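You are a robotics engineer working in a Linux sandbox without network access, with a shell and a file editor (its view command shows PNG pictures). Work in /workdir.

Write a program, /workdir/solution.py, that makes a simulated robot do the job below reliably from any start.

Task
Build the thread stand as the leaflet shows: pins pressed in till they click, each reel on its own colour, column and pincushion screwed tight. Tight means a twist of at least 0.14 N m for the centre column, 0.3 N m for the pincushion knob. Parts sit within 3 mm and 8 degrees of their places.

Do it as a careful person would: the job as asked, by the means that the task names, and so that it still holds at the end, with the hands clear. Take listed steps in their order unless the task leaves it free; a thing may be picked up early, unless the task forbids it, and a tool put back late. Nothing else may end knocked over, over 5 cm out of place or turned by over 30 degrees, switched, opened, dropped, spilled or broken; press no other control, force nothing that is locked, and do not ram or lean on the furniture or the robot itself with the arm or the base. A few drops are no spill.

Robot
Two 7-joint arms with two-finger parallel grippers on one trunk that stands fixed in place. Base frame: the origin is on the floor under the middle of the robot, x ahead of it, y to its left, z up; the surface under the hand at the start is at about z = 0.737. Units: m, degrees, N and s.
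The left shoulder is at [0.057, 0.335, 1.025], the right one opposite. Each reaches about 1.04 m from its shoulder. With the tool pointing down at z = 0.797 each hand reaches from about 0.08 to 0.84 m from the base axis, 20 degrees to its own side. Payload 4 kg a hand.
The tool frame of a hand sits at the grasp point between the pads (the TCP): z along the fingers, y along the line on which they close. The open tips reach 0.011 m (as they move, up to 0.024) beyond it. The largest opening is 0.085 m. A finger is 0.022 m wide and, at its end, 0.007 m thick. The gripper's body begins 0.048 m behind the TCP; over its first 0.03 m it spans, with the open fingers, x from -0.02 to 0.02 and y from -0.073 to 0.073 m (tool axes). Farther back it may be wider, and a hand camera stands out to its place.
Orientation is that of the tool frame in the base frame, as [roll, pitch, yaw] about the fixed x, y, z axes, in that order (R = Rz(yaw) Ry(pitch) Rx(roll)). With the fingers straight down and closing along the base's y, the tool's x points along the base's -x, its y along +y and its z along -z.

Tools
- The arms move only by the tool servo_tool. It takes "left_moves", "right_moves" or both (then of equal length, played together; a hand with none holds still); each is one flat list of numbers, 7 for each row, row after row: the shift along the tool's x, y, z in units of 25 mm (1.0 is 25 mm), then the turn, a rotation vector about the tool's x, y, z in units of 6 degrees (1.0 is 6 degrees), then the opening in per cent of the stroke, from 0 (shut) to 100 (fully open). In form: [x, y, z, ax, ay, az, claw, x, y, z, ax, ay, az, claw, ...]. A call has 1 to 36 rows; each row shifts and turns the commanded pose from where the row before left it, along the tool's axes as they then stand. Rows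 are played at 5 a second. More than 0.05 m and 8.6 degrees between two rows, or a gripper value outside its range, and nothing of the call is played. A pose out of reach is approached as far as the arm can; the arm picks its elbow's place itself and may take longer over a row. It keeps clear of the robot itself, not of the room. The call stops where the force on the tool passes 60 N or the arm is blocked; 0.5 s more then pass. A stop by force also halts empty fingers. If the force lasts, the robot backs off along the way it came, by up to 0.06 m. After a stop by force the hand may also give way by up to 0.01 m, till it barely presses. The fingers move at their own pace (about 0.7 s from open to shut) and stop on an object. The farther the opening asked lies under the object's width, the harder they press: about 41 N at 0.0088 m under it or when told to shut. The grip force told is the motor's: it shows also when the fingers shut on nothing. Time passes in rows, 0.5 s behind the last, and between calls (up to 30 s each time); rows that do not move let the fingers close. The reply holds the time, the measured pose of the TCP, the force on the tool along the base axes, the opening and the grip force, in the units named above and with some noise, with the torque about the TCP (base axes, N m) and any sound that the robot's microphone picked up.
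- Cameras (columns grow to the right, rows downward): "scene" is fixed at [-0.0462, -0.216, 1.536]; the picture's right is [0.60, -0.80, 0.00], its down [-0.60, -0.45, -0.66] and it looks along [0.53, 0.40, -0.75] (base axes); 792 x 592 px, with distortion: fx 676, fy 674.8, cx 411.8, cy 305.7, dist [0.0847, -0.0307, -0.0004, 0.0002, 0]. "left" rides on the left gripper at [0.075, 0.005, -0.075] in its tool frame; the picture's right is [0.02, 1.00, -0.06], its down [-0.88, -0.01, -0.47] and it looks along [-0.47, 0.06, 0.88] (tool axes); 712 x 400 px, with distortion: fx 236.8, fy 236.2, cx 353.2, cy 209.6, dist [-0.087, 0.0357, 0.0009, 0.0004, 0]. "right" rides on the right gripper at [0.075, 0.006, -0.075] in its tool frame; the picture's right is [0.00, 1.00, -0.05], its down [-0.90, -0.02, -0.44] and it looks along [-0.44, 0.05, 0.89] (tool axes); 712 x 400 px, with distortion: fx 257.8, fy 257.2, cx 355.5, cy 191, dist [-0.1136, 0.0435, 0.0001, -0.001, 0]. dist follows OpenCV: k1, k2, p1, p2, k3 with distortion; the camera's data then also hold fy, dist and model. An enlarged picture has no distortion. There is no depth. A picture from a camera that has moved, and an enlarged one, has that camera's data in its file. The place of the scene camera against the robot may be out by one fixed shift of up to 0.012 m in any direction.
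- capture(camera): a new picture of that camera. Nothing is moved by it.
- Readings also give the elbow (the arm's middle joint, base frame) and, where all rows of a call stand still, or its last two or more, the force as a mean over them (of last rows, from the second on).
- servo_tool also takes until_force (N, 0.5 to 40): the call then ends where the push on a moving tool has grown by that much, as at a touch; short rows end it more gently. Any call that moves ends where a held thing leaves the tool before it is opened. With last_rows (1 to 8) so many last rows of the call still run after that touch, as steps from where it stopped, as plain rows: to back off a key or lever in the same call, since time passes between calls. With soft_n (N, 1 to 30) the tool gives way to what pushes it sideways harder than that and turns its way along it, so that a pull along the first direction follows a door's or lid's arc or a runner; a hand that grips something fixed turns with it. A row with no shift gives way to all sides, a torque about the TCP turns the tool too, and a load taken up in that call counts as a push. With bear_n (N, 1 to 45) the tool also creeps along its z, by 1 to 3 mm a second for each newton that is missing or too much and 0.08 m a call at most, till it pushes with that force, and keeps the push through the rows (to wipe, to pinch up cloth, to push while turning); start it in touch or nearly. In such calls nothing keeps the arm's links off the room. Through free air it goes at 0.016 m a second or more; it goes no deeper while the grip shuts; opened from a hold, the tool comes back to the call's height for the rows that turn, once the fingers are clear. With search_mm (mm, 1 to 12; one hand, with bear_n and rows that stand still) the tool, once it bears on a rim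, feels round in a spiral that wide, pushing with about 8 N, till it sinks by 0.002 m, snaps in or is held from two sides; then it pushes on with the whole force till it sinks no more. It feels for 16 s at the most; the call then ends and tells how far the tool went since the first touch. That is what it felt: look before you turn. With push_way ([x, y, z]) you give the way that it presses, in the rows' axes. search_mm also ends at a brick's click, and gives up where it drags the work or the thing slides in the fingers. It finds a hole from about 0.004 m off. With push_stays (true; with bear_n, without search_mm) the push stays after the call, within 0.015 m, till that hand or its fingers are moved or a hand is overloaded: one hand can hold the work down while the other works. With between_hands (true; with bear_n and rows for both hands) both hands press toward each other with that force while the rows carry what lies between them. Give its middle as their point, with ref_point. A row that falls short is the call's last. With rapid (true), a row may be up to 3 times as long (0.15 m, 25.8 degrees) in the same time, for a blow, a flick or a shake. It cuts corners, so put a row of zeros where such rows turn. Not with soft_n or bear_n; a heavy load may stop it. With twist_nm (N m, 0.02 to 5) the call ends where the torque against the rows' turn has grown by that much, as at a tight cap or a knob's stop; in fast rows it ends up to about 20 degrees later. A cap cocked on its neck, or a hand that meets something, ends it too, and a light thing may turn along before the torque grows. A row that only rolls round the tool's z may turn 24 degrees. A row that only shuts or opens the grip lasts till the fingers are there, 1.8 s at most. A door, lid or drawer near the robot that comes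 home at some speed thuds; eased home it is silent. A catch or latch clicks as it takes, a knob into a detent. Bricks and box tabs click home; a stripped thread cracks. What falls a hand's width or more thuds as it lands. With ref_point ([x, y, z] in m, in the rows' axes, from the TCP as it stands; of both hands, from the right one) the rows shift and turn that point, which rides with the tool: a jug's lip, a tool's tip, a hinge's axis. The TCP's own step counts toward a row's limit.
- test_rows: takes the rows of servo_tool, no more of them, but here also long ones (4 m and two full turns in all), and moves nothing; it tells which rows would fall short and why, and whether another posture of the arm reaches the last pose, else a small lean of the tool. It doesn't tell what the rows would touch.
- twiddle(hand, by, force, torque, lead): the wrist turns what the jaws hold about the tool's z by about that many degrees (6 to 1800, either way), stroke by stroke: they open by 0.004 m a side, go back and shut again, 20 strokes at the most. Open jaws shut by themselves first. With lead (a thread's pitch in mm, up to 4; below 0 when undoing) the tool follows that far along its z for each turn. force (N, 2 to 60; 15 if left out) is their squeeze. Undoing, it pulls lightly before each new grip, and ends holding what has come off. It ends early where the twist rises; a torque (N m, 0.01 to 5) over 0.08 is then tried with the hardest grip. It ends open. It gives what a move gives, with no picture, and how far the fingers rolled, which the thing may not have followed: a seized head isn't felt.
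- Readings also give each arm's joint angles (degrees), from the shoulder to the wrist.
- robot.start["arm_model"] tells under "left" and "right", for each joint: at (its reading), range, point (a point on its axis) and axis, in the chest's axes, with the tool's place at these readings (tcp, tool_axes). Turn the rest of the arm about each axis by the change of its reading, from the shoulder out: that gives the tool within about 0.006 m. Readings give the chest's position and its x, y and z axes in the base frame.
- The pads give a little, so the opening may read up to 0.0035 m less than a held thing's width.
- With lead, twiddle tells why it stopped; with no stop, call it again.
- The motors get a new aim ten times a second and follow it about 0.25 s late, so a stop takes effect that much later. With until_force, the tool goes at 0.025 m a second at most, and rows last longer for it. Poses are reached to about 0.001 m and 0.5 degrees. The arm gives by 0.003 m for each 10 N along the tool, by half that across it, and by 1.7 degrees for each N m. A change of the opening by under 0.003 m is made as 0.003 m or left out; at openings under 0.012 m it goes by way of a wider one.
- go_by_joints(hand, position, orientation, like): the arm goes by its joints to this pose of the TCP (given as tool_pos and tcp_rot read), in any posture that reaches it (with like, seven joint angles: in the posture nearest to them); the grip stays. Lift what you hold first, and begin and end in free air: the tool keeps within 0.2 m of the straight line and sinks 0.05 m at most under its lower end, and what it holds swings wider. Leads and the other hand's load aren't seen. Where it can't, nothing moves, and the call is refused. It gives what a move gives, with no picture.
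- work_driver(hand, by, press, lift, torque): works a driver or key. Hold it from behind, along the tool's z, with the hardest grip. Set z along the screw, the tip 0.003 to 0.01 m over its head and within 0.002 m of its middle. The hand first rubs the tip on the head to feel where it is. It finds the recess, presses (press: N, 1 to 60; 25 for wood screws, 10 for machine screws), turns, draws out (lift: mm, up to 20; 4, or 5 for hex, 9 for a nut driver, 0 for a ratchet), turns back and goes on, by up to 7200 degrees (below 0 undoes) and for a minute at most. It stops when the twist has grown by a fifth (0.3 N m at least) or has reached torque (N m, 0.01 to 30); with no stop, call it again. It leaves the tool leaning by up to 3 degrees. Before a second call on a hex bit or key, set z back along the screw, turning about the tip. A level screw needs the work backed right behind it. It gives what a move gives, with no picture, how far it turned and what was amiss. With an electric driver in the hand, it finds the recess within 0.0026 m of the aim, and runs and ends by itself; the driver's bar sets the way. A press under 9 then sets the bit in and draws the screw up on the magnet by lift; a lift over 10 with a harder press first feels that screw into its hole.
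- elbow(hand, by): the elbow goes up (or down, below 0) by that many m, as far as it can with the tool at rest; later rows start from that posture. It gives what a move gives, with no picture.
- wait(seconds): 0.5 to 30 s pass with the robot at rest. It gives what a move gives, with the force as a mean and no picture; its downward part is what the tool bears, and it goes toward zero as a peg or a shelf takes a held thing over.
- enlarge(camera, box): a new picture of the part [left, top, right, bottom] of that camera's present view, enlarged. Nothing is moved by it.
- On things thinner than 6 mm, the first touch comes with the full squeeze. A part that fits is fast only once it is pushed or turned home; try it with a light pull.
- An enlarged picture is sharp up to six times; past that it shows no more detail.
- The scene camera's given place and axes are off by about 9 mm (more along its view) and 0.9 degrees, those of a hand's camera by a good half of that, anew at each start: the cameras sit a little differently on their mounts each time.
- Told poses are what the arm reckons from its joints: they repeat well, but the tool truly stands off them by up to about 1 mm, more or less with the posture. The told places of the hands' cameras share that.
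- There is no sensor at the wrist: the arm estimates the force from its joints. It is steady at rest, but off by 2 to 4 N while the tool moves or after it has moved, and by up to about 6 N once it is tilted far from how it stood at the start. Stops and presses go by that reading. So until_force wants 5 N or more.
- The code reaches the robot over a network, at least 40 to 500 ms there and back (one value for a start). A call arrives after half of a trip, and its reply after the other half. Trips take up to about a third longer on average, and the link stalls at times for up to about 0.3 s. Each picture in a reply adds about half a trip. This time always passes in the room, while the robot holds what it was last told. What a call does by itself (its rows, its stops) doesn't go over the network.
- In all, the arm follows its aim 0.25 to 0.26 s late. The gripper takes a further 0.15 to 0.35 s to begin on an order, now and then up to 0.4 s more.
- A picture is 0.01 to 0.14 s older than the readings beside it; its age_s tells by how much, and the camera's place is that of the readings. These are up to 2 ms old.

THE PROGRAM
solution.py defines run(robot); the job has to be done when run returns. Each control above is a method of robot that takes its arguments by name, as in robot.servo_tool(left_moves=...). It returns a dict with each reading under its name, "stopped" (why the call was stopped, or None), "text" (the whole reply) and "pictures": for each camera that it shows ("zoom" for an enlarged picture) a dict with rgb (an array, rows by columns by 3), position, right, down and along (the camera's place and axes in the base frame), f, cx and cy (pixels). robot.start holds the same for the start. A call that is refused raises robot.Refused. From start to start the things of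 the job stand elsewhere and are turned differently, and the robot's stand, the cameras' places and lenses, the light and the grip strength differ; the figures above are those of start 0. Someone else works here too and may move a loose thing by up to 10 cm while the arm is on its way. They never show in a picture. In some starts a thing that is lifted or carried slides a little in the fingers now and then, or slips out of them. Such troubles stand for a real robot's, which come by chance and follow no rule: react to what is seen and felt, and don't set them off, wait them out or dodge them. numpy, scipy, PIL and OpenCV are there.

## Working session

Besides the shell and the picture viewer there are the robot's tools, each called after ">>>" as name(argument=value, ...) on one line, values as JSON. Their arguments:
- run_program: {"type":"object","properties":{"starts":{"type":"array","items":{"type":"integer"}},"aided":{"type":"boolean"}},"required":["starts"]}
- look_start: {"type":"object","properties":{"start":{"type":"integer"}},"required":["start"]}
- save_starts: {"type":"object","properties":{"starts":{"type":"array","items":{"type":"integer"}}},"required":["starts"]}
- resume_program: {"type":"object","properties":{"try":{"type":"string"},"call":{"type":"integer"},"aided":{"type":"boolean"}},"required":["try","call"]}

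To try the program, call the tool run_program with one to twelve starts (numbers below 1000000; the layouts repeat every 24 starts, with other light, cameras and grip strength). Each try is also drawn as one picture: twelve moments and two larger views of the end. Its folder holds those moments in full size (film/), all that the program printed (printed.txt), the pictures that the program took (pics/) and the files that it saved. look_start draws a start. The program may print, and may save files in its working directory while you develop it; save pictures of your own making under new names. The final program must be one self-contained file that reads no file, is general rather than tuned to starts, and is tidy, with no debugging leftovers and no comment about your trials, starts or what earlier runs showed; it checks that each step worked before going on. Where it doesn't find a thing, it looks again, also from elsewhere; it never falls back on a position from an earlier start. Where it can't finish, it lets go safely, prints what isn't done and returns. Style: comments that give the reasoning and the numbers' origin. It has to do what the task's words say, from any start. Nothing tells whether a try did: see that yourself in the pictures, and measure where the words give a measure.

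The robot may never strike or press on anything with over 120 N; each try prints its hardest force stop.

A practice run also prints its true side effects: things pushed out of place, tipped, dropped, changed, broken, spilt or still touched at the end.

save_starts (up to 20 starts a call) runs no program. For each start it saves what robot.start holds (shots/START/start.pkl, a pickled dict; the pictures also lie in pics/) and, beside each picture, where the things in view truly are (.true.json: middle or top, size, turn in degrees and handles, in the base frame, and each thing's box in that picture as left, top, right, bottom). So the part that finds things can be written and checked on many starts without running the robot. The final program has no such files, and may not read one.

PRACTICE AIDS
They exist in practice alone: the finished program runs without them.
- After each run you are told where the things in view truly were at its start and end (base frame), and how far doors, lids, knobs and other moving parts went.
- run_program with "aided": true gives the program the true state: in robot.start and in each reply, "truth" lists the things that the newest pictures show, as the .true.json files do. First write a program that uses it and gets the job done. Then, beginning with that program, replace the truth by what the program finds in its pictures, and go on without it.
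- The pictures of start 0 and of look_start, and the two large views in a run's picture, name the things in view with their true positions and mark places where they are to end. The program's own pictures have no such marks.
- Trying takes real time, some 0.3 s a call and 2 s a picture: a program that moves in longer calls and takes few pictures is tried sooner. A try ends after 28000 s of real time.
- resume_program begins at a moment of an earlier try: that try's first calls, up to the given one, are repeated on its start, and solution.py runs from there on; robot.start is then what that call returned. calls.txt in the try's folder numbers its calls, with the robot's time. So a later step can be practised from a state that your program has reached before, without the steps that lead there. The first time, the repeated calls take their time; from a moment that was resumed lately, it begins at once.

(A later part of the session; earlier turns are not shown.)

View /workdir/v/l1.png

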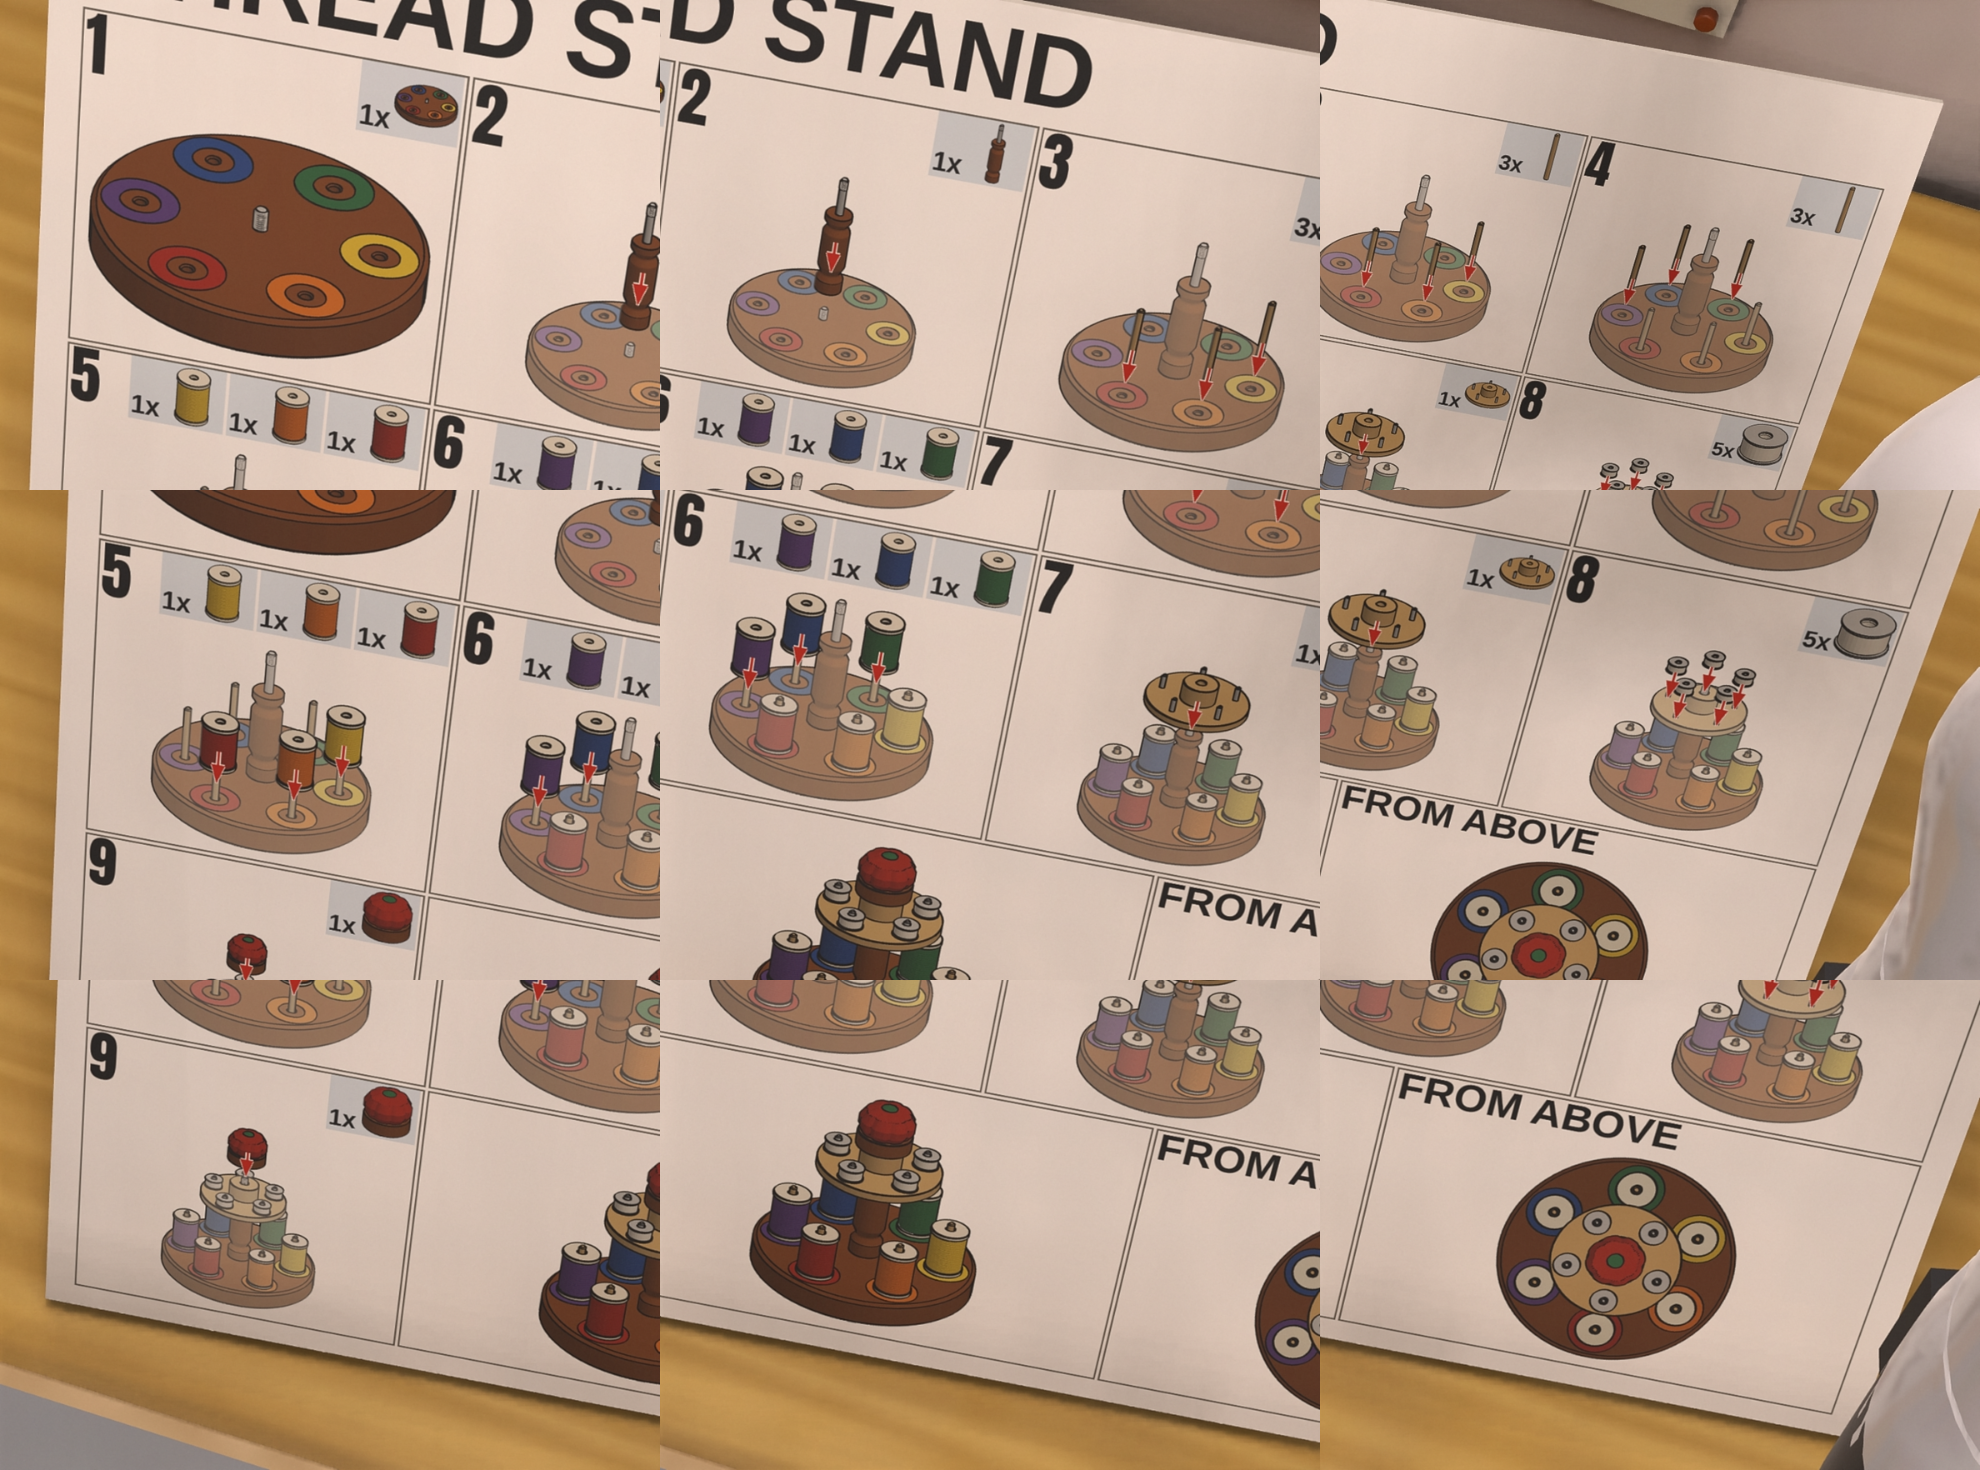

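View /workdir/v/l2.png

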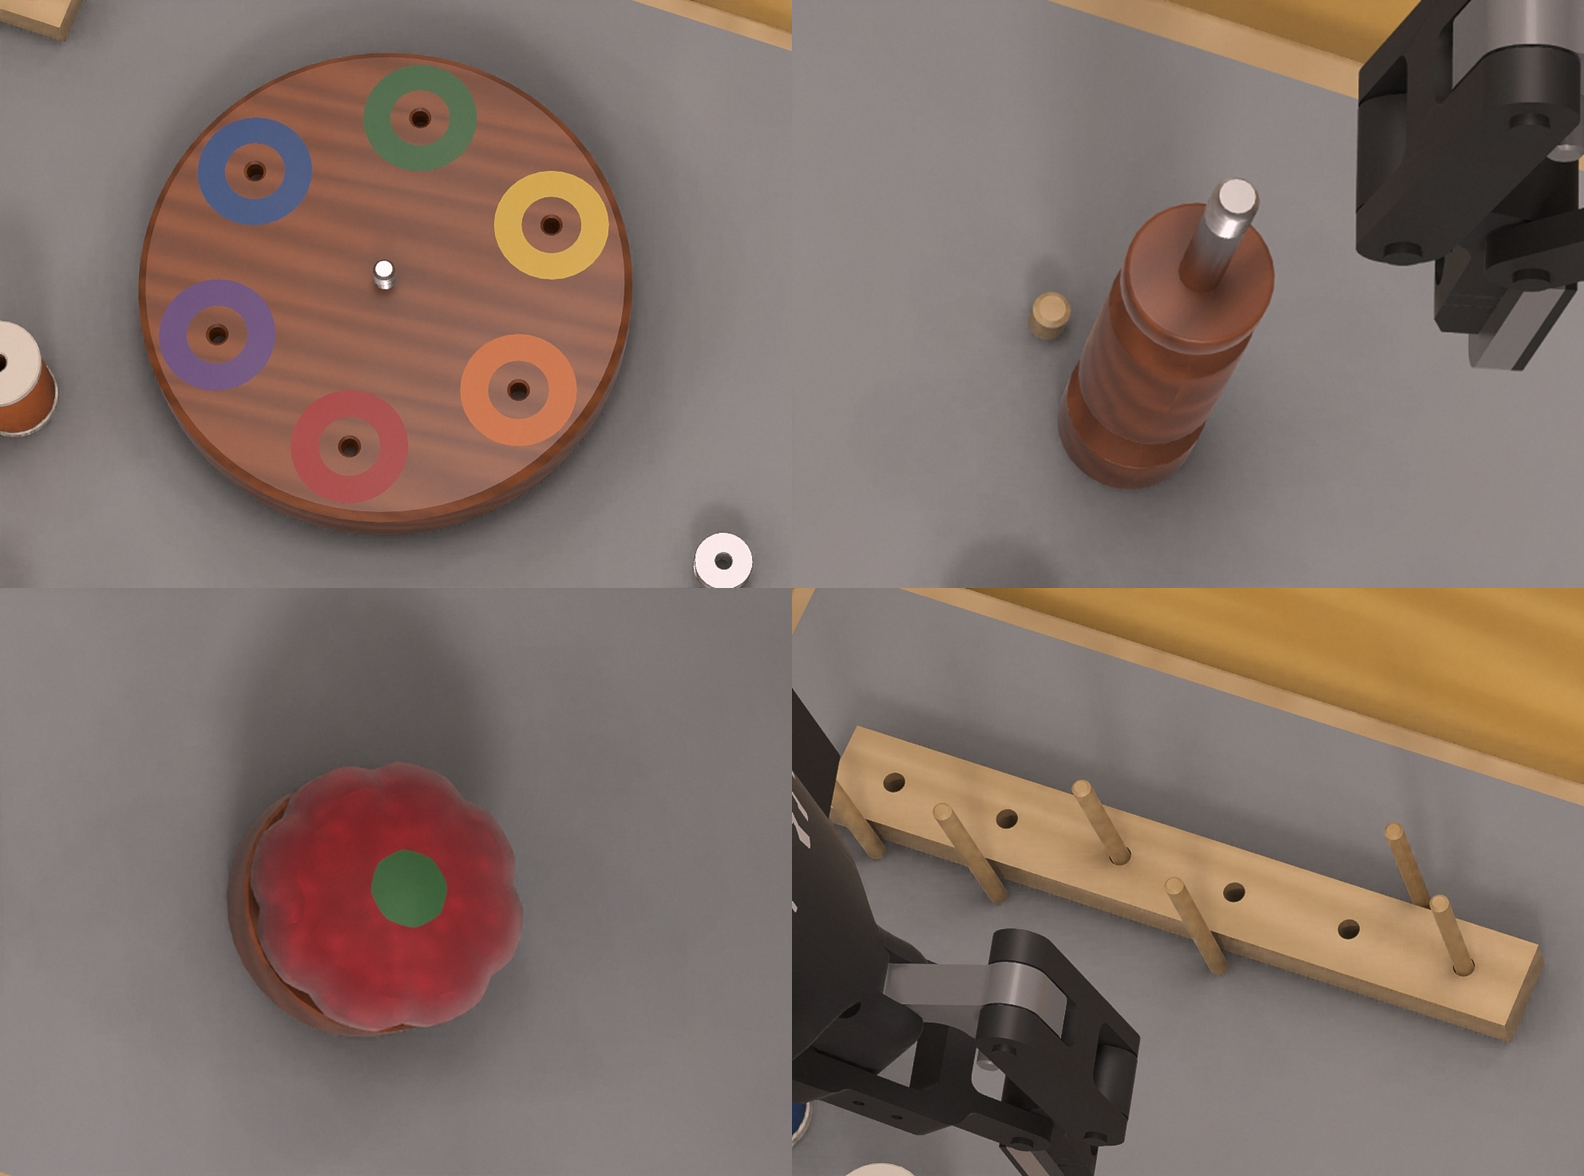

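View /workdir/runs/003_start5/film.png

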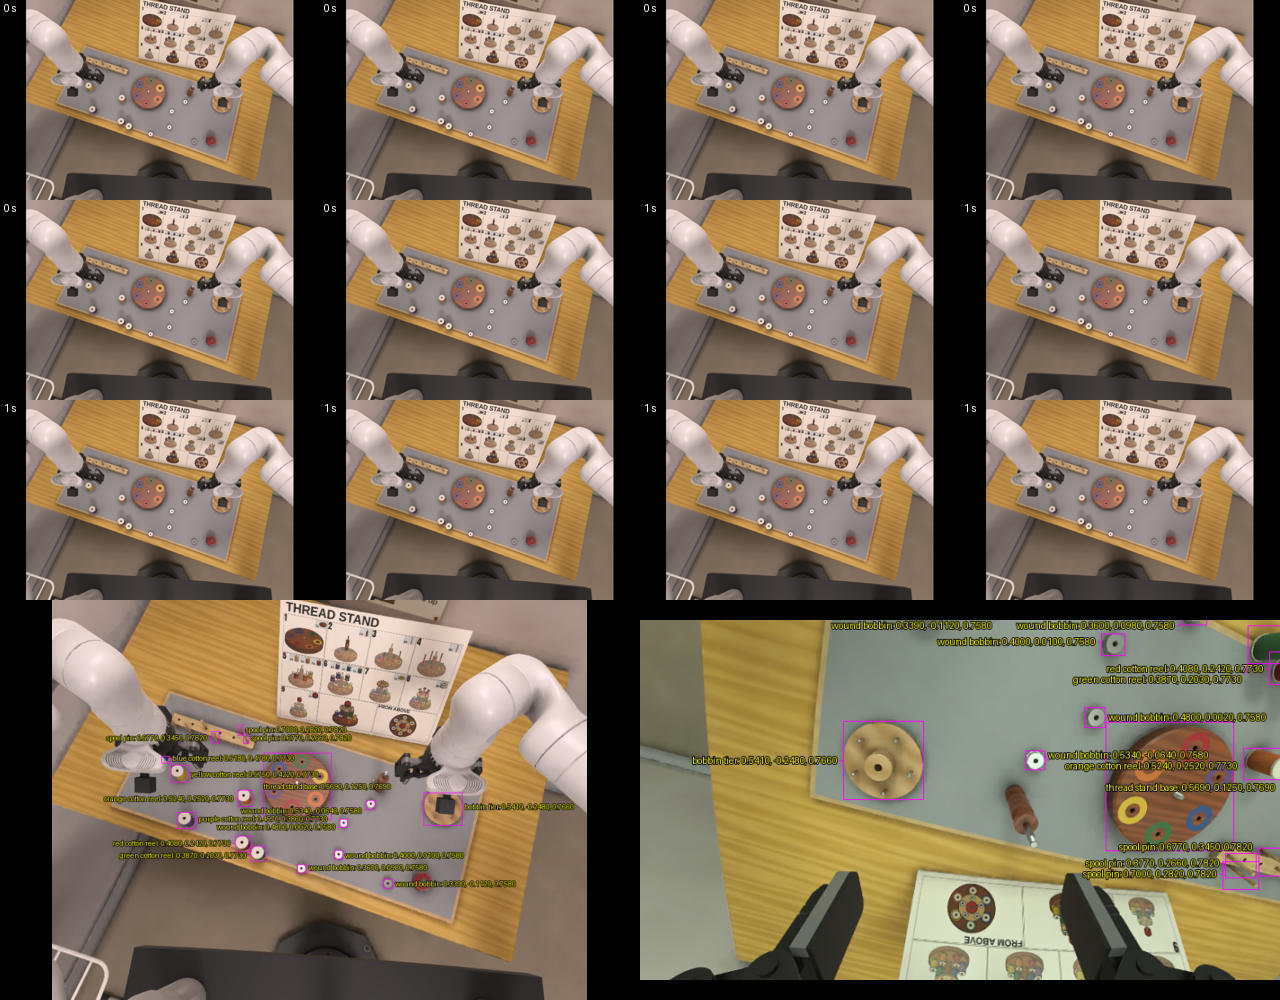

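```bash
cd /workdir; cat > cam.py <<'E'
import numpy as np, cv2, json, pickle
def load(path):
    d=json.load(open(path.replace('.png','.json')))
    d={k:(np.array(v,float) if isinstance(v,list) else v) for k,v in d.items()}
    d['rgb']=cv2.imread(path)[:,:,::-1].copy()
    return d
def proj(p,P):
    P=np.asarray(P,float); d=P-p['position']
    z=d@p['along']; x=d@p['right']/z; y=d@p['down']/z
    if 'dist' in p:
        k1,k2,p1,p2,k3=p['dist']; r2=x*x+y*y; s=1+k1*r2+k2*r2*r2
        x,y=x*s+2*p1*x*y+p2*(r2+2*x*x), y*s+p1*(r2+2*y*y)+2*p2*x*y
    return np.stack([x*p['f']+p['cx'],y*p.get('fy',p['f'])+p['cy']],-1)
def ortho(p,z,x0=0.15,x1=0.9,y0=-0.55,y1=0.8,res=0.002):
    X,Y=np.meshgrid(np.arange(x1,x0,-res),np.arange(y1,y0,-res),indexing='ij')
    uv=proj(p,np.stack([X,Y,X*0+z],-1)).astype(np.float32)
    return cv2.remap(p['rgb'],uv[...,0],uv[...,1],cv2.INTER_LINEAR)
E
python3 -c "
from cam import *
ims=[]
for i in range(6,24):
    p=load(f'shots/{i}/pics/000_scene.png'); o=ortho(p,0.75,res=0.0022)[:,:,::-1].copy(); cv2.putText(o,str(i),(5,25),0,1,(0,255,255),2); ims.append(o)
    s=pickle.load(open(f'shots/{i}/start.pkl','rb')); print(i,p['position'],p['f'],p['rgb'].shape,s['left_tool_pos'],s['right_tool_pos'],s['left_tcp_rot'],s['chest position'],s['pictures']['left']['f'],s['pictures']['left']['rgb'].shape, np.round(s['pictures']['left']['position']-s['left_tool_pos'],4),s['pictures']['left']['along'])
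cv2.imwrite('v/m.png',np.vstack([np.hstack(ims[k:k+3]) for k in range(0,18,3)]))
"
```

```text
6 [ 0.0603 -0.1947  1.6736] 660.0 (592, 792, 3) [0.4594, 0.2901, 1.0334] [0.4235, -0.1796, 1.0994] [180.0, 0.0, -179.9] [-0.0001, -0.0, 1.025] 274.9 (400, 712, 3) [-0.0787  0.0047  0.0787] [ 0.3854  0.0246 -0.9225]
7 [0.0951 0.1235 1.7694] 745.8 (592, 792, 3) [0.537, 0.083, 1.0222] [0.4657, -0.433, 1.0378] [-180.0, 0.0, -180.0] [-0.0, -0.0001, 1.0247] 230.5 (400, 712, 3) [-0.0822  0.002   0.0755] [ 0.4327 -0.0239 -0.9013]
8 [0.2883 0.6859 1.6504] 718.2 (592, 792, 3) [0.5052, 0.2004, 1.0282] [0.5212, -0.1523, 1.0214] [180.0, 0.0, -180.0] [-0.0, -0.0001, 1.0247] 288.8 (400, 712, 3) [-0.0773  0.0048  0.0801] [ 0.3523  0.0397 -0.935 ]
9 [-0.1467 -1.2555  1.8324] 817.0 (592, 792, 3) [0.5034, 0.2049, 1.008] [0.4338, -0.1514, 1.0523] [-180.0, 0.0, -179.9] [-0.0001, -0.0001, 1.0247] 250.8 (400, 712, 3) [-0.0761  0.0026  0.0804] [ 0.3805 -0.0077 -0.9247]
10 [-0.6022 -1.0759  1.9555] 785.2 (592, 792, 3) [0.5272, 0.1302, 1.0068] [0.4614, -0.2871, 1.1028] [180.0, 0.0, -180.0] [-0.0001, 0.0001, 1.0248] 256.8 (400, 712, 3) [-0.0746  0.0032  0.0759] [ 0.4467  0.0456 -0.8936]
11 [ 0.0808 -0.0375  1.8052] 718.7 (592, 792, 3) [0.4448, 0.3123, 1.0819] [0.4424, -0.1265, 1.0521] [180.0, 0.0, -180.0] [-0.0001, -0.0, 1.0247] 244.6 (400, 712, 3) [-0.0742  0.0032  0.0772] [ 0.495  -0.0608 -0.8667]
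12 [ 0.2502 -0.9132  1.1558] 662.9 (592, 792, 3) [0.5413, 0.039, 1.0834] [0.469, -0.3978, 1.0682] [179.9, 0.0, 180.0] [-0.0002, 0.0001, 1.0246] 262.7 (400, 712, 3) [-0.0781  0.0034  0.0793] [ 0.4505 -0.0167 -0.8926]
13 [-0.0541 -0.1944  1.6035] 683.7 (592, 792, 3) [0.4891, 0.4517, 1.0545] [0.5328, -0.1064, 1.0226] [180.0, -0.1, -180.0] [-0.0002, 0.0001, 1.0248] 253.6 (400, 712, 3) [-0.0801  0.0005  0.0793] [ 0.4941 -0.015  -0.8693]
14 [ 0.2193 -0.115   1.7982] 740.2 (592, 792, 3) [0.5332, 0.107, 0.995] [0.5489, -0.3033, 0.9912] [180.0, 0.1, -179.8] [0.0001, 0.0, 1.025] 362.7 (400, 712, 3) [-0.0778  0.0032  0.0793] [ 0.3901 -0.016  -0.9206]
15 [ 0.1361 -0.6184  1.069 ] 749.5 (592, 792, 3) [0.4502, 0.3033, 1.0883] [0.3761, -0.0071, 1.0889] [179.8, 0.0, 180.0] [-0.0001, 0.0, 1.0248] 280.7 (400, 712, 3) [-0.0802 -0.004   0.077 ] [ 0.3877  0.013  -0.9217]
16 [0.1414 0.7382 1.5486] 686.1 (592, 792, 3) [0.4672, 0.2775, 1.0651] [0.4388, -0.1354, 1.105] [-179.9, 0.1, 179.9] [-0.0001, -0.0001, 1.0249] 265.1 (400, 712, 3) [-0.0756 -0.0003  0.0803] [ 0.433   0.0507 -0.9   ]
17 [ 0.2484 -0.6647  1.3705] 561.2 (592, 792, 3) [0.4947, 0.306, 0.9964] [0.4518, -0.0855, 1.0263] [180.0, 0.1, 179.9] [0.0, -0.0, 1.0248] 247.3 (400, 712, 3) [-0.0833  0.0038  0.0806] [ 0.5036 -0.0292 -0.8634]
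18 [0.2055 0.0886 1.7899] 765.5 (592, 792, 3) [0.5205, 0.1564, 1.0279] [0.508, -0.1931, 1.003] [179.9, 0.0, -180.0] [-0.0001, -0.0001, 1.0249] 282.2 (400, 712, 3) [-0.0754 -0.0024  0.0813] [ 0.3979 -0.059  -0.9156]
19 [ 0.1852 -0.0918  1.8084] 724.6 (592, 792, 3) [0.479, 0.2574, 1.0886] [0.4287, -0.1665, 1.0729] [180.0, 0.1, -180.0] [0.0001, -0.0, 1.0248] 284.6 (400, 712, 3) [-0.074  -0.0007  0.0772] [ 0.4848  0.0501 -0.8733]
20 [0.0625 0.0385 1.809 ] 710.2 (592, 792, 3) [0.4649, 0.2817, 1.0364] [0.4493, -0.099, 1.0724] [180.0, 0.1, 180.0] [0.0001, 0.0001, 1.0247] 255.7 (400, 712, 3) [-0.0762 -0.0003  0.077 ] [ 0.377   0.0617 -0.9242]
21 [ 0.2512 -0.6945  1.3933] 654.6 (592, 792, 3) [0.4903, 0.2357, 1.0614] [0.4365, -0.1441, 1.0926] [-180.0, 0.2, -180.0] [0.0001, 0.0001, 1.0248] 285.4 (400, 712, 3) [-0.0782  0.      0.0769] [ 0.4819 -0.0297 -0.8757]
22 [-0.1433 -0.3054  1.4997] 741.2 (592, 792, 3) [0.4775, 0.2593, 1.0891] [0.5141, -0.176, 1.0079] [180.0, 0.0, 180.0] [-0.0001, -0.0, 1.0246] 312.8 (400, 712, 3) [-0.0776  0.0033  0.0807] [ 0.5016  0.0589 -0.8631]
23 [-0.0238 -0.3526  1.5258] 603.5 (592, 792, 3) [0.4662, 0.2789, 1.021] [0.4922, -0.2322, 0.9979] [-180.0, 0.0, 180.0] [0.0001, 0.0, 1.0249] 239.8 (400, 712, 3) [-0.0743 -0.006   0.0753] [ 0.4828  0.0154 -0.8756]
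```

View /workdir/v/m.png

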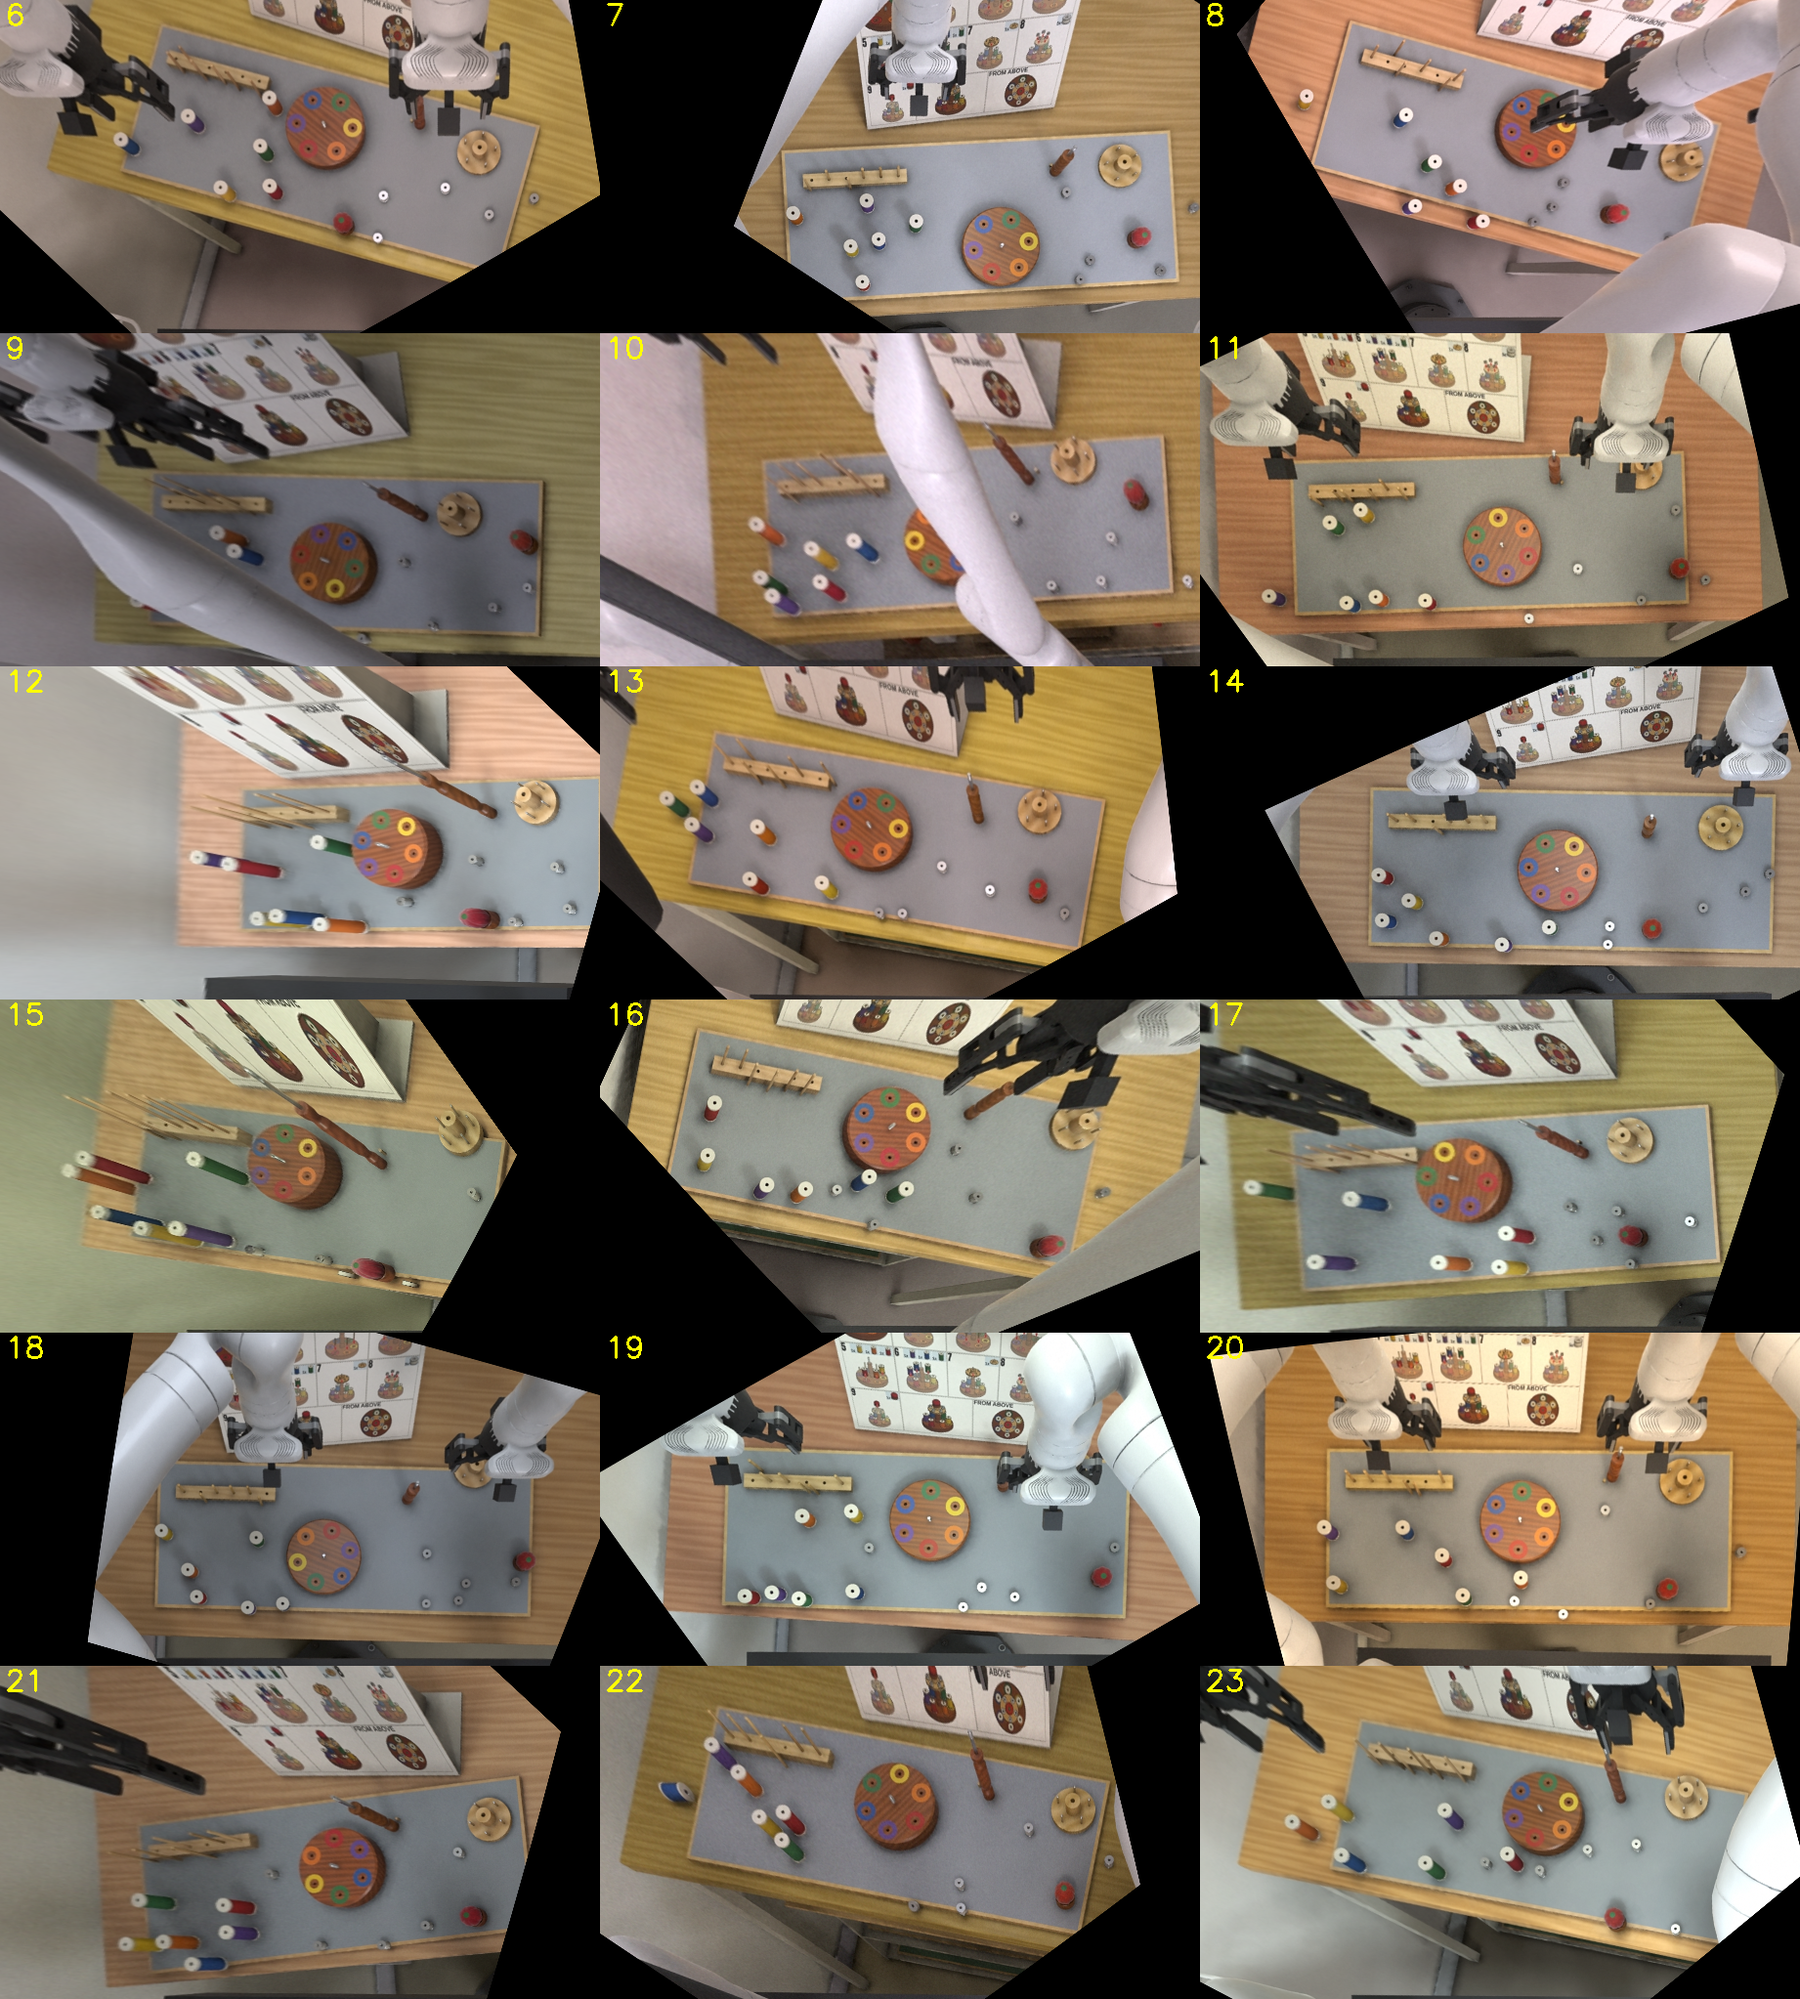

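>>> save_starts(starts=[24,25,26,27,28,29,30,31,32,33,34,35,36,37,38,39,40,41,42,43])

```text
shots/24: start.pkl, pics/000_scene.true.json, pics/000_right.true.json, pics/000_left.true.json
shots/25: start.pkl, pics/000_scene.true.json, pics/000_right.true.json, pics/000_left.true.json
shots/26: start.pkl, pics/000_scene.true.json, pics/000_right.true.json, pics/000_left.true.json
shots/27: start.pkl, pics/000_scene.true.json, pics/000_right.true.json, pics/000_left.true.json
shots/28: start.pkl, pics/000_scene.true.json, pics/000_right.true.json, pics/000_left.true.json
shots/29: start.pkl, pics/000_scene.true.json, pics/000_right.true.json, pics/000_left.true.json
shots/30: start.pkl, pics/000_scene.true.json, pics/000_right.true.json, pics/000_left.true.json
shots/31: start.pkl, pics/000_scene.true.json, pics/000_right.true.json, pics/000_left.true.json
shots/32: start.pkl, pics/000_scene.true.json, pics/000_right.true.json, pics/000_left.true.json
shots/33: start.pkl, pics/000_scene.true.json, pics/000_right.true.json, pics/000_left.true.json
shots/34: start.pkl, pics/000_scene.true.json, pics/000_right.true.json, pics/000_left.true.json
shots/35: start.pkl, pics/000_scene.true.json, pics/000_right.true.json, pics/000_left.true.json
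shots/36: start.pkl, pics/000_scene.true.json, pics/000_right.true.json, pics/000_left.true.json
shots/37: start.pkl, pics/000_scene.true.json, pics/000_right.true.json, pics/000_left.true.json
shots/38: start.pkl, pics/000_scene.true.json, pics/000_right.true.json, pics/000_left.true.json
shots/39: start.pkl, pics/000_scene.true.json, pics/000_right.true.json, pics/000_left.true.json
shots/40: start.pkl, pics/000_scene.true.json, pics/000_right.true.json, pics/000_left.true.json
shots/41: start.pkl, pics/000_scene.true.json, pics/000_right.true.json, pics/000_left.true.json
shots/42: start.pkl, pics/000_scene.true.json, pics/000_right.true.json, pics/000_left.true.json
shots/43: start.pkl, pics/000_scene.true.json, pics/000_right.true.json, pics/000_left.true.json
```

>>> save_starts(starts=[44,45,46,47,48,49,50,51,52,53,54,55,56,57,58,59,70,94,118,142])

```text
shots/44: start.pkl, pics/000_scene.true.json, pics/000_right.true.json, pics/000_left.true.json
shots/45: start.pkl, pics/000_scene.true.json, pics/000_right.true.json, pics/000_left.true.json
shots/46: start.pkl, pics/000_scene.true.json, pics/000_right.true.json, pics/000_left.true.json
shots/47: start.pkl, pics/000_scene.true.json, pics/000_right.true.json, pics/000_left.true.json
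shots/48: start.pkl, pics/000_scene.true.json, pics/000_right.true.json, pics/000_left.true.json
shots/49: start.pkl, pics/000_scene.true.json, pics/000_right.true.json, pics/000_left.true.json
shots/50: start.pkl, pics/000_scene.true.json, pics/000_right.true.json, pics/000_left.true.json
shots/51: start.pkl, pics/000_scene.true.json, pics/000_right.true.json, pics/000_left.true.json
shots/52: start.pkl, pics/000_scene.true.json, pics/000_right.true.json, pics/000_left.true.json
shots/53: start.pkl, pics/000_scene.true.json, pics/000_right.true.json, pics/000_left.true.json
shots/54: start.pkl, pics/000_scene.true.json, pics/000_right.true.json, pics/000_left.true.json
shots/55: start.pkl, pics/000_scene.true.json, pics/000_right.true.json, pics/000_left.true.json
shots/56: start.pkl, pics/000_scene.true.json, pics/000_right.true.json, pics/000_left.true.json
shots/57: start.pkl, pics/000_scene.true.json, pics/000_right.true.json, pics/000_left.true.json
shots/58: start.pkl, pics/000_scene.true.json, pics/000_right.true.json, pics/000_left.true.json
shots/59: start.pkl, pics/000_scene.true.json, pics/000_right.true.json, pics/000_left.true.json
shots/70: start.pkl, pics/000_scene.true.json, pics/000_right.true.json, pics/000_left.true.json
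shots/94: start.pkl, pics/000_scene.true.json, pics/000_right.true.json, pics/000_left.true.json
shots/118: start.pkl, pics/000_scene.true.json, pics/000_right.true.json, pics/000_left.true.json
shots/142: start.pkl, pics/000_scene.true.json, pics/000_right.true.json, pics/000_left.true.json
```

```bash
cd /workdir; cat > stats.py <<'E'
import json,glob,collections,numpy as np,pickle
def truth(i):
    seen={}
    for c in ('scene','left','right'):
        for t in json.load(open(f'/workdir/shots/{i}/pics/000_{c}.true.json'))['things']:
            seen[(t['name'],tuple(t['centre']))]=t
    return list(seen.values())
if __name__=='__main__':
    ids=sorted(int(x.split('/')[-1]) for x in glob.glob('/workdir/shots/*'))
    rng=collections.defaultdict(list)
    for i in sorted(ids,key=lambda i:(i%24,i)):
        T=truth(i); b=[t for t in T if 'base' in t['name']][0]
        z=b['foot_top_z'][0]
        s=pickle.load(open(f'shots/{i}/start.pkl','rb'))
        print(i,b['centre'],b['yaw'],b['size'][0],s['pictures']['left']['f'],s['pictures']['right']['f'],[(t['name'][:8],round(t['foot_top_z'][0]-z,3),t['tilt']) for t in T if t['tilt'] or abs(t['foot_top_z'][0]-z)>0.0015])
        for t in T: rng[t['name'].split()[-1]].append(t['centre']+t['size'])
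    for k,v in rng.items(): print(k,len(v),np.min(v,0),np.max(v,0))
E
python3 stats.py
```

```text
0 [0.538, 0.195, 0.764] -83.0 0.177 236.8 257.8 []
24 [0.538, 0.195, 0.764] -83.0 0.177 268.9 243.1 []
48 [0.538, 0.195, 0.764] -83.0 0.177 263.3 249.1 []
1 [0.362, 0.042, 0.76] -76.0 0.179 294.0 280.6 []
25 [0.362, 0.042, 0.76] -76.0 0.179 276.6 319.0 []
49 [0.362, 0.042, 0.76] -76.0 0.179 276.1 242.9 []
2 [0.493, 0.222, 0.758] -19.0 0.175 299.8 240.1 []
26 [0.493, 0.221, 0.758] -19.0 0.175 231.1 245.4 []
50 [0.493, 0.221, 0.758] -19.0 0.175 276.5 270.8 []
3 [0.462, 0.291, 0.758] -80.0 0.175 235.4 304.5 []
27 [0.462, 0.291, 0.758] -80.0 0.175 263.5 267.5 []
51 [0.462, 0.291, 0.758] -80.0 0.175 294.6 227.9 []
4 [0.441, 0.064, 0.774] -78.0 0.175 249.6 307.7 [('wound bo', -0.009, 0)]
28 [0.441, 0.064, 0.774] -78.0 0.175 248.6 281.3 [('wound bo', -0.009, 0)]
52 [0.441, 0.064, 0.774] -78.0 0.175 240.9 264.5 [('wound bo', -0.009, 0)]
5 [0.569, 0.125, 0.769] -97.0 0.172 290.2 305.2 []
29 [0.569, 0.125, 0.769] -97.0 0.172 265.0 318.7 []
53 [0.569, 0.125, 0.769] -97.0 0.172 240.7 256.7 []
6 [0.594, 0.084, 0.772] -124.0 0.169 274.9 247.7 [('wound bo', -0.008, 0)]
30 [0.594, 0.084, 0.772] -124.0 0.169 249.8 280.5 [('wound bo', -0.008, 0)]
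54 [0.594, 0.084, 0.772] -124.0 0.169 237.0 240.9 [('wound bo', -0.008, 0)]
7 [0.351, -0.114, 0.766] -111.0 0.17 230.5 244.5 [('wound bo', -0.009, 0)]
31 [0.351, -0.114, 0.766] -111.0 0.17 282.8 280.4 [('wound bo', -0.009, 0)]
55 [0.351, -0.114, 0.766] -111.0 0.17 291.2 259.6 [('wound bo', -0.009, 0)]
8 [0.59, 0.058, 0.767] -111.0 0.17 288.8 261.7 [('red cott', -0.009, 0), ('yellow c', -0.009, 0), ('purple c', -0.009, 0)]
32 [0.59, 0.058, 0.767] -111.0 0.17 244.3 235.9 [('red cott', -0.009, 0), ('yellow c', -0.009, 0), ('purple c', -0.009, 0)]
56 [0.59, 0.058, 0.767] -111.0 0.17 237.3 289.6 [('red cott', -0.009, 0), ('yellow c', -0.009, 0), ('purple c', -0.009, 0)]
9 [0.391, 0.025, 0.775] 164.0 0.174 250.8 227.9 [('wound bo', -0.009, 0)]
33 [0.391, 0.025, 0.775] 164.0 0.174 248.0 284.0 [('wound bo', -0.009, 0)]
57 [0.391, 0.025, 0.775] 164.0 0.174 245.5 300.0 [('wound bo', -0.009, 0)]
10 [0.4, -0.008, 0.773] 65.0 0.175 256.8 221.9 [('wound bo', -0.008, 0)]
34 [0.4, -0.008, 0.773] 65.0 0.175 229.4 227.5 [('wound bo', -0.008, 0)]
58 [0.4, -0.008, 0.773] 65.0 0.175 245.4 296.7 [('wound bo', -0.008, 0)]
11 [0.401, 0.088, 0.763] -22.0 0.169 244.6 312.3 [('purple c', -0.009, 0), ('wound bo', -0.009, 0), ('wound bo', -0.009, 0)]
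35 [0.401, 0.088, 0.763] -22.0 0.169 295.7 269.6 [('purple c', -0.009, 0), ('wound bo', -0.009, 0)]
59 [0.401, 0.088, 0.763] -22.0 0.169 266.9 252.8 [('purple c', -0.009, 0), ('wound bo', -0.009, 0), ('wound bo', -0.009, 0)]
12 [0.474, -0.074, 0.766] -73.0 0.177 262.7 251.2 []
36 [0.474, -0.074, 0.766] -73.0 0.177 254.4 250.3 []
13 [0.525, 0.182, 0.767] -124.0 0.175 253.6 302.4 [('green co', -0.009, 0)]
37 [0.525, 0.182, 0.767] -124.0 0.175 256.0 269.0 [('green co', -0.009, 0)]
14 [0.432, -0.002, 0.76] -66.0 0.173 362.7 252.0 []
38 [0.432, -0.002, 0.76] -66.0 0.173 249.8 261.9 []
15 [0.532, 0.171, 0.757] -92.0 0.173 280.7 289.3 [('orange c', -0.008, 0), ('wound bo', -0.012, 90), ('wound bo', -0.012, 90)]
39 [0.532, 0.171, 0.757] -92.0 0.173 260.8 232.4 [('orange c', -0.008, 0), ('wound bo', -0.012, 90), ('wound bo', -0.012, 90)]
16 [0.577, 0.198, 0.771] -90.0 0.175 265.1 295.3 [('wound bo', -0.009, 0)]
40 [0.577, 0.198, 0.771] -90.0 0.175 237.8 279.2 [('wound bo', -0.009, 0)]
17 [0.485, 0.149, 0.766] -5.0 0.176 247.3 240.3 [('green co', -0.009, 0)]
41 [0.485, 0.149, 0.766] -5.0 0.176 245.5 243.4 [('green co', -0.009, 0)]
18 [0.392, 0.075, 0.772] 73.0 0.167 282.2 250.8 []
42 [0.392, 0.075, 0.772] 73.0 0.167 293.4 237.4 []
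19 [0.452, 0.05, 0.775] -92.0 0.175 284.6 271.7 []
43 [0.452, 0.05, 0.775] -92.0 0.175 291.7 278.9 []
20 [0.444, 0.102, 0.757] -93.0 0.178 255.7 255.0 [('wound bo', -0.009, 0), ('wound bo', -0.009, 0)]
44 [0.444, 0.102, 0.757] -93.0 0.178 282.9 256.3 [('wound bo', -0.009, 0), ('wound bo', -0.009, 0)]
21 [0.452, 0.032, 0.764] 97.0 0.175 285.4 269.9 []
45 [0.452, 0.032, 0.764] 97.0 0.175 242.9 256.3 []
22 [0.558, 0.137, 0.771] -41.0 0.173 312.8 289.5 [('blue cot', -0.015, 90), ('wound bo', -0.011, 35), ('wound bo', -0.009, 0)]
46 [0.558, 0.137, 0.771] -41.0 0.173 257.1 269.5 [('blue cot', -0.013, 90), ('wound bo', -0.011, 35), ('wound bo', -0.009, 0)]
70 [0.558, 0.137, 0.771] -41.0 0.173 293.9 269.7 [('blue cot', -0.013, 90), ('wound bo', -0.011, 35), ('wound bo', -0.009, 0)]
94 [0.558, 0.137, 0.771] -41.0 0.173 258.1 273.2 [('blue cot', -0.013, 90), ('wound bo', -0.011, 35), ('wound bo', -0.009, 0)]
118 [0.558, 0.137, 0.771] -41.0 0.173 264.7 261.3 [('blue cot', -0.013, 90), ('wound bo', -0.011, 35), ('wound bo', -0.009, 0)]
142 [0.558, 0.137, 0.771] -41.0 0.173 296.0 343.2 [('blue cot', -0.013, 90), ('wound bo', -0.011, 35), ('wound bo', -0.009, 0)]
23 [0.57, 0.031, 0.757] -103.0 0.177 239.8 300.8 [('orange c', -0.009, 0)]
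47 [0.57, 0.031, 0.757] -103.0 0.177 335.7 295.5 [('orange c', -0.009, 0)]
base 64 [ 0.351 -0.114  0.757  0.167  0.167  0.033] [0.594 0.291 0.775 0.179 0.179 0.036]
reel 383 [0.237 0.016 0.752 0.029 0.027 0.041] [0.655 0.675 0.779 0.031 0.029 0.044]
bobbin 318 [ 0.228 -0.552  0.736  0.019  0.019  0.011] [0.54  0.381 0.763 0.021 0.021 0.011]
tier 64 [ 0.462 -0.391  0.753  0.093  0.088  0.026] [ 0.616 -0.068  0.771  0.099  0.094  0.028]
pin 195 [0.479 0.098 0.769 0.006 0.006 0.057] [0.718 0.552 0.788 0.006 0.006 0.062]
```

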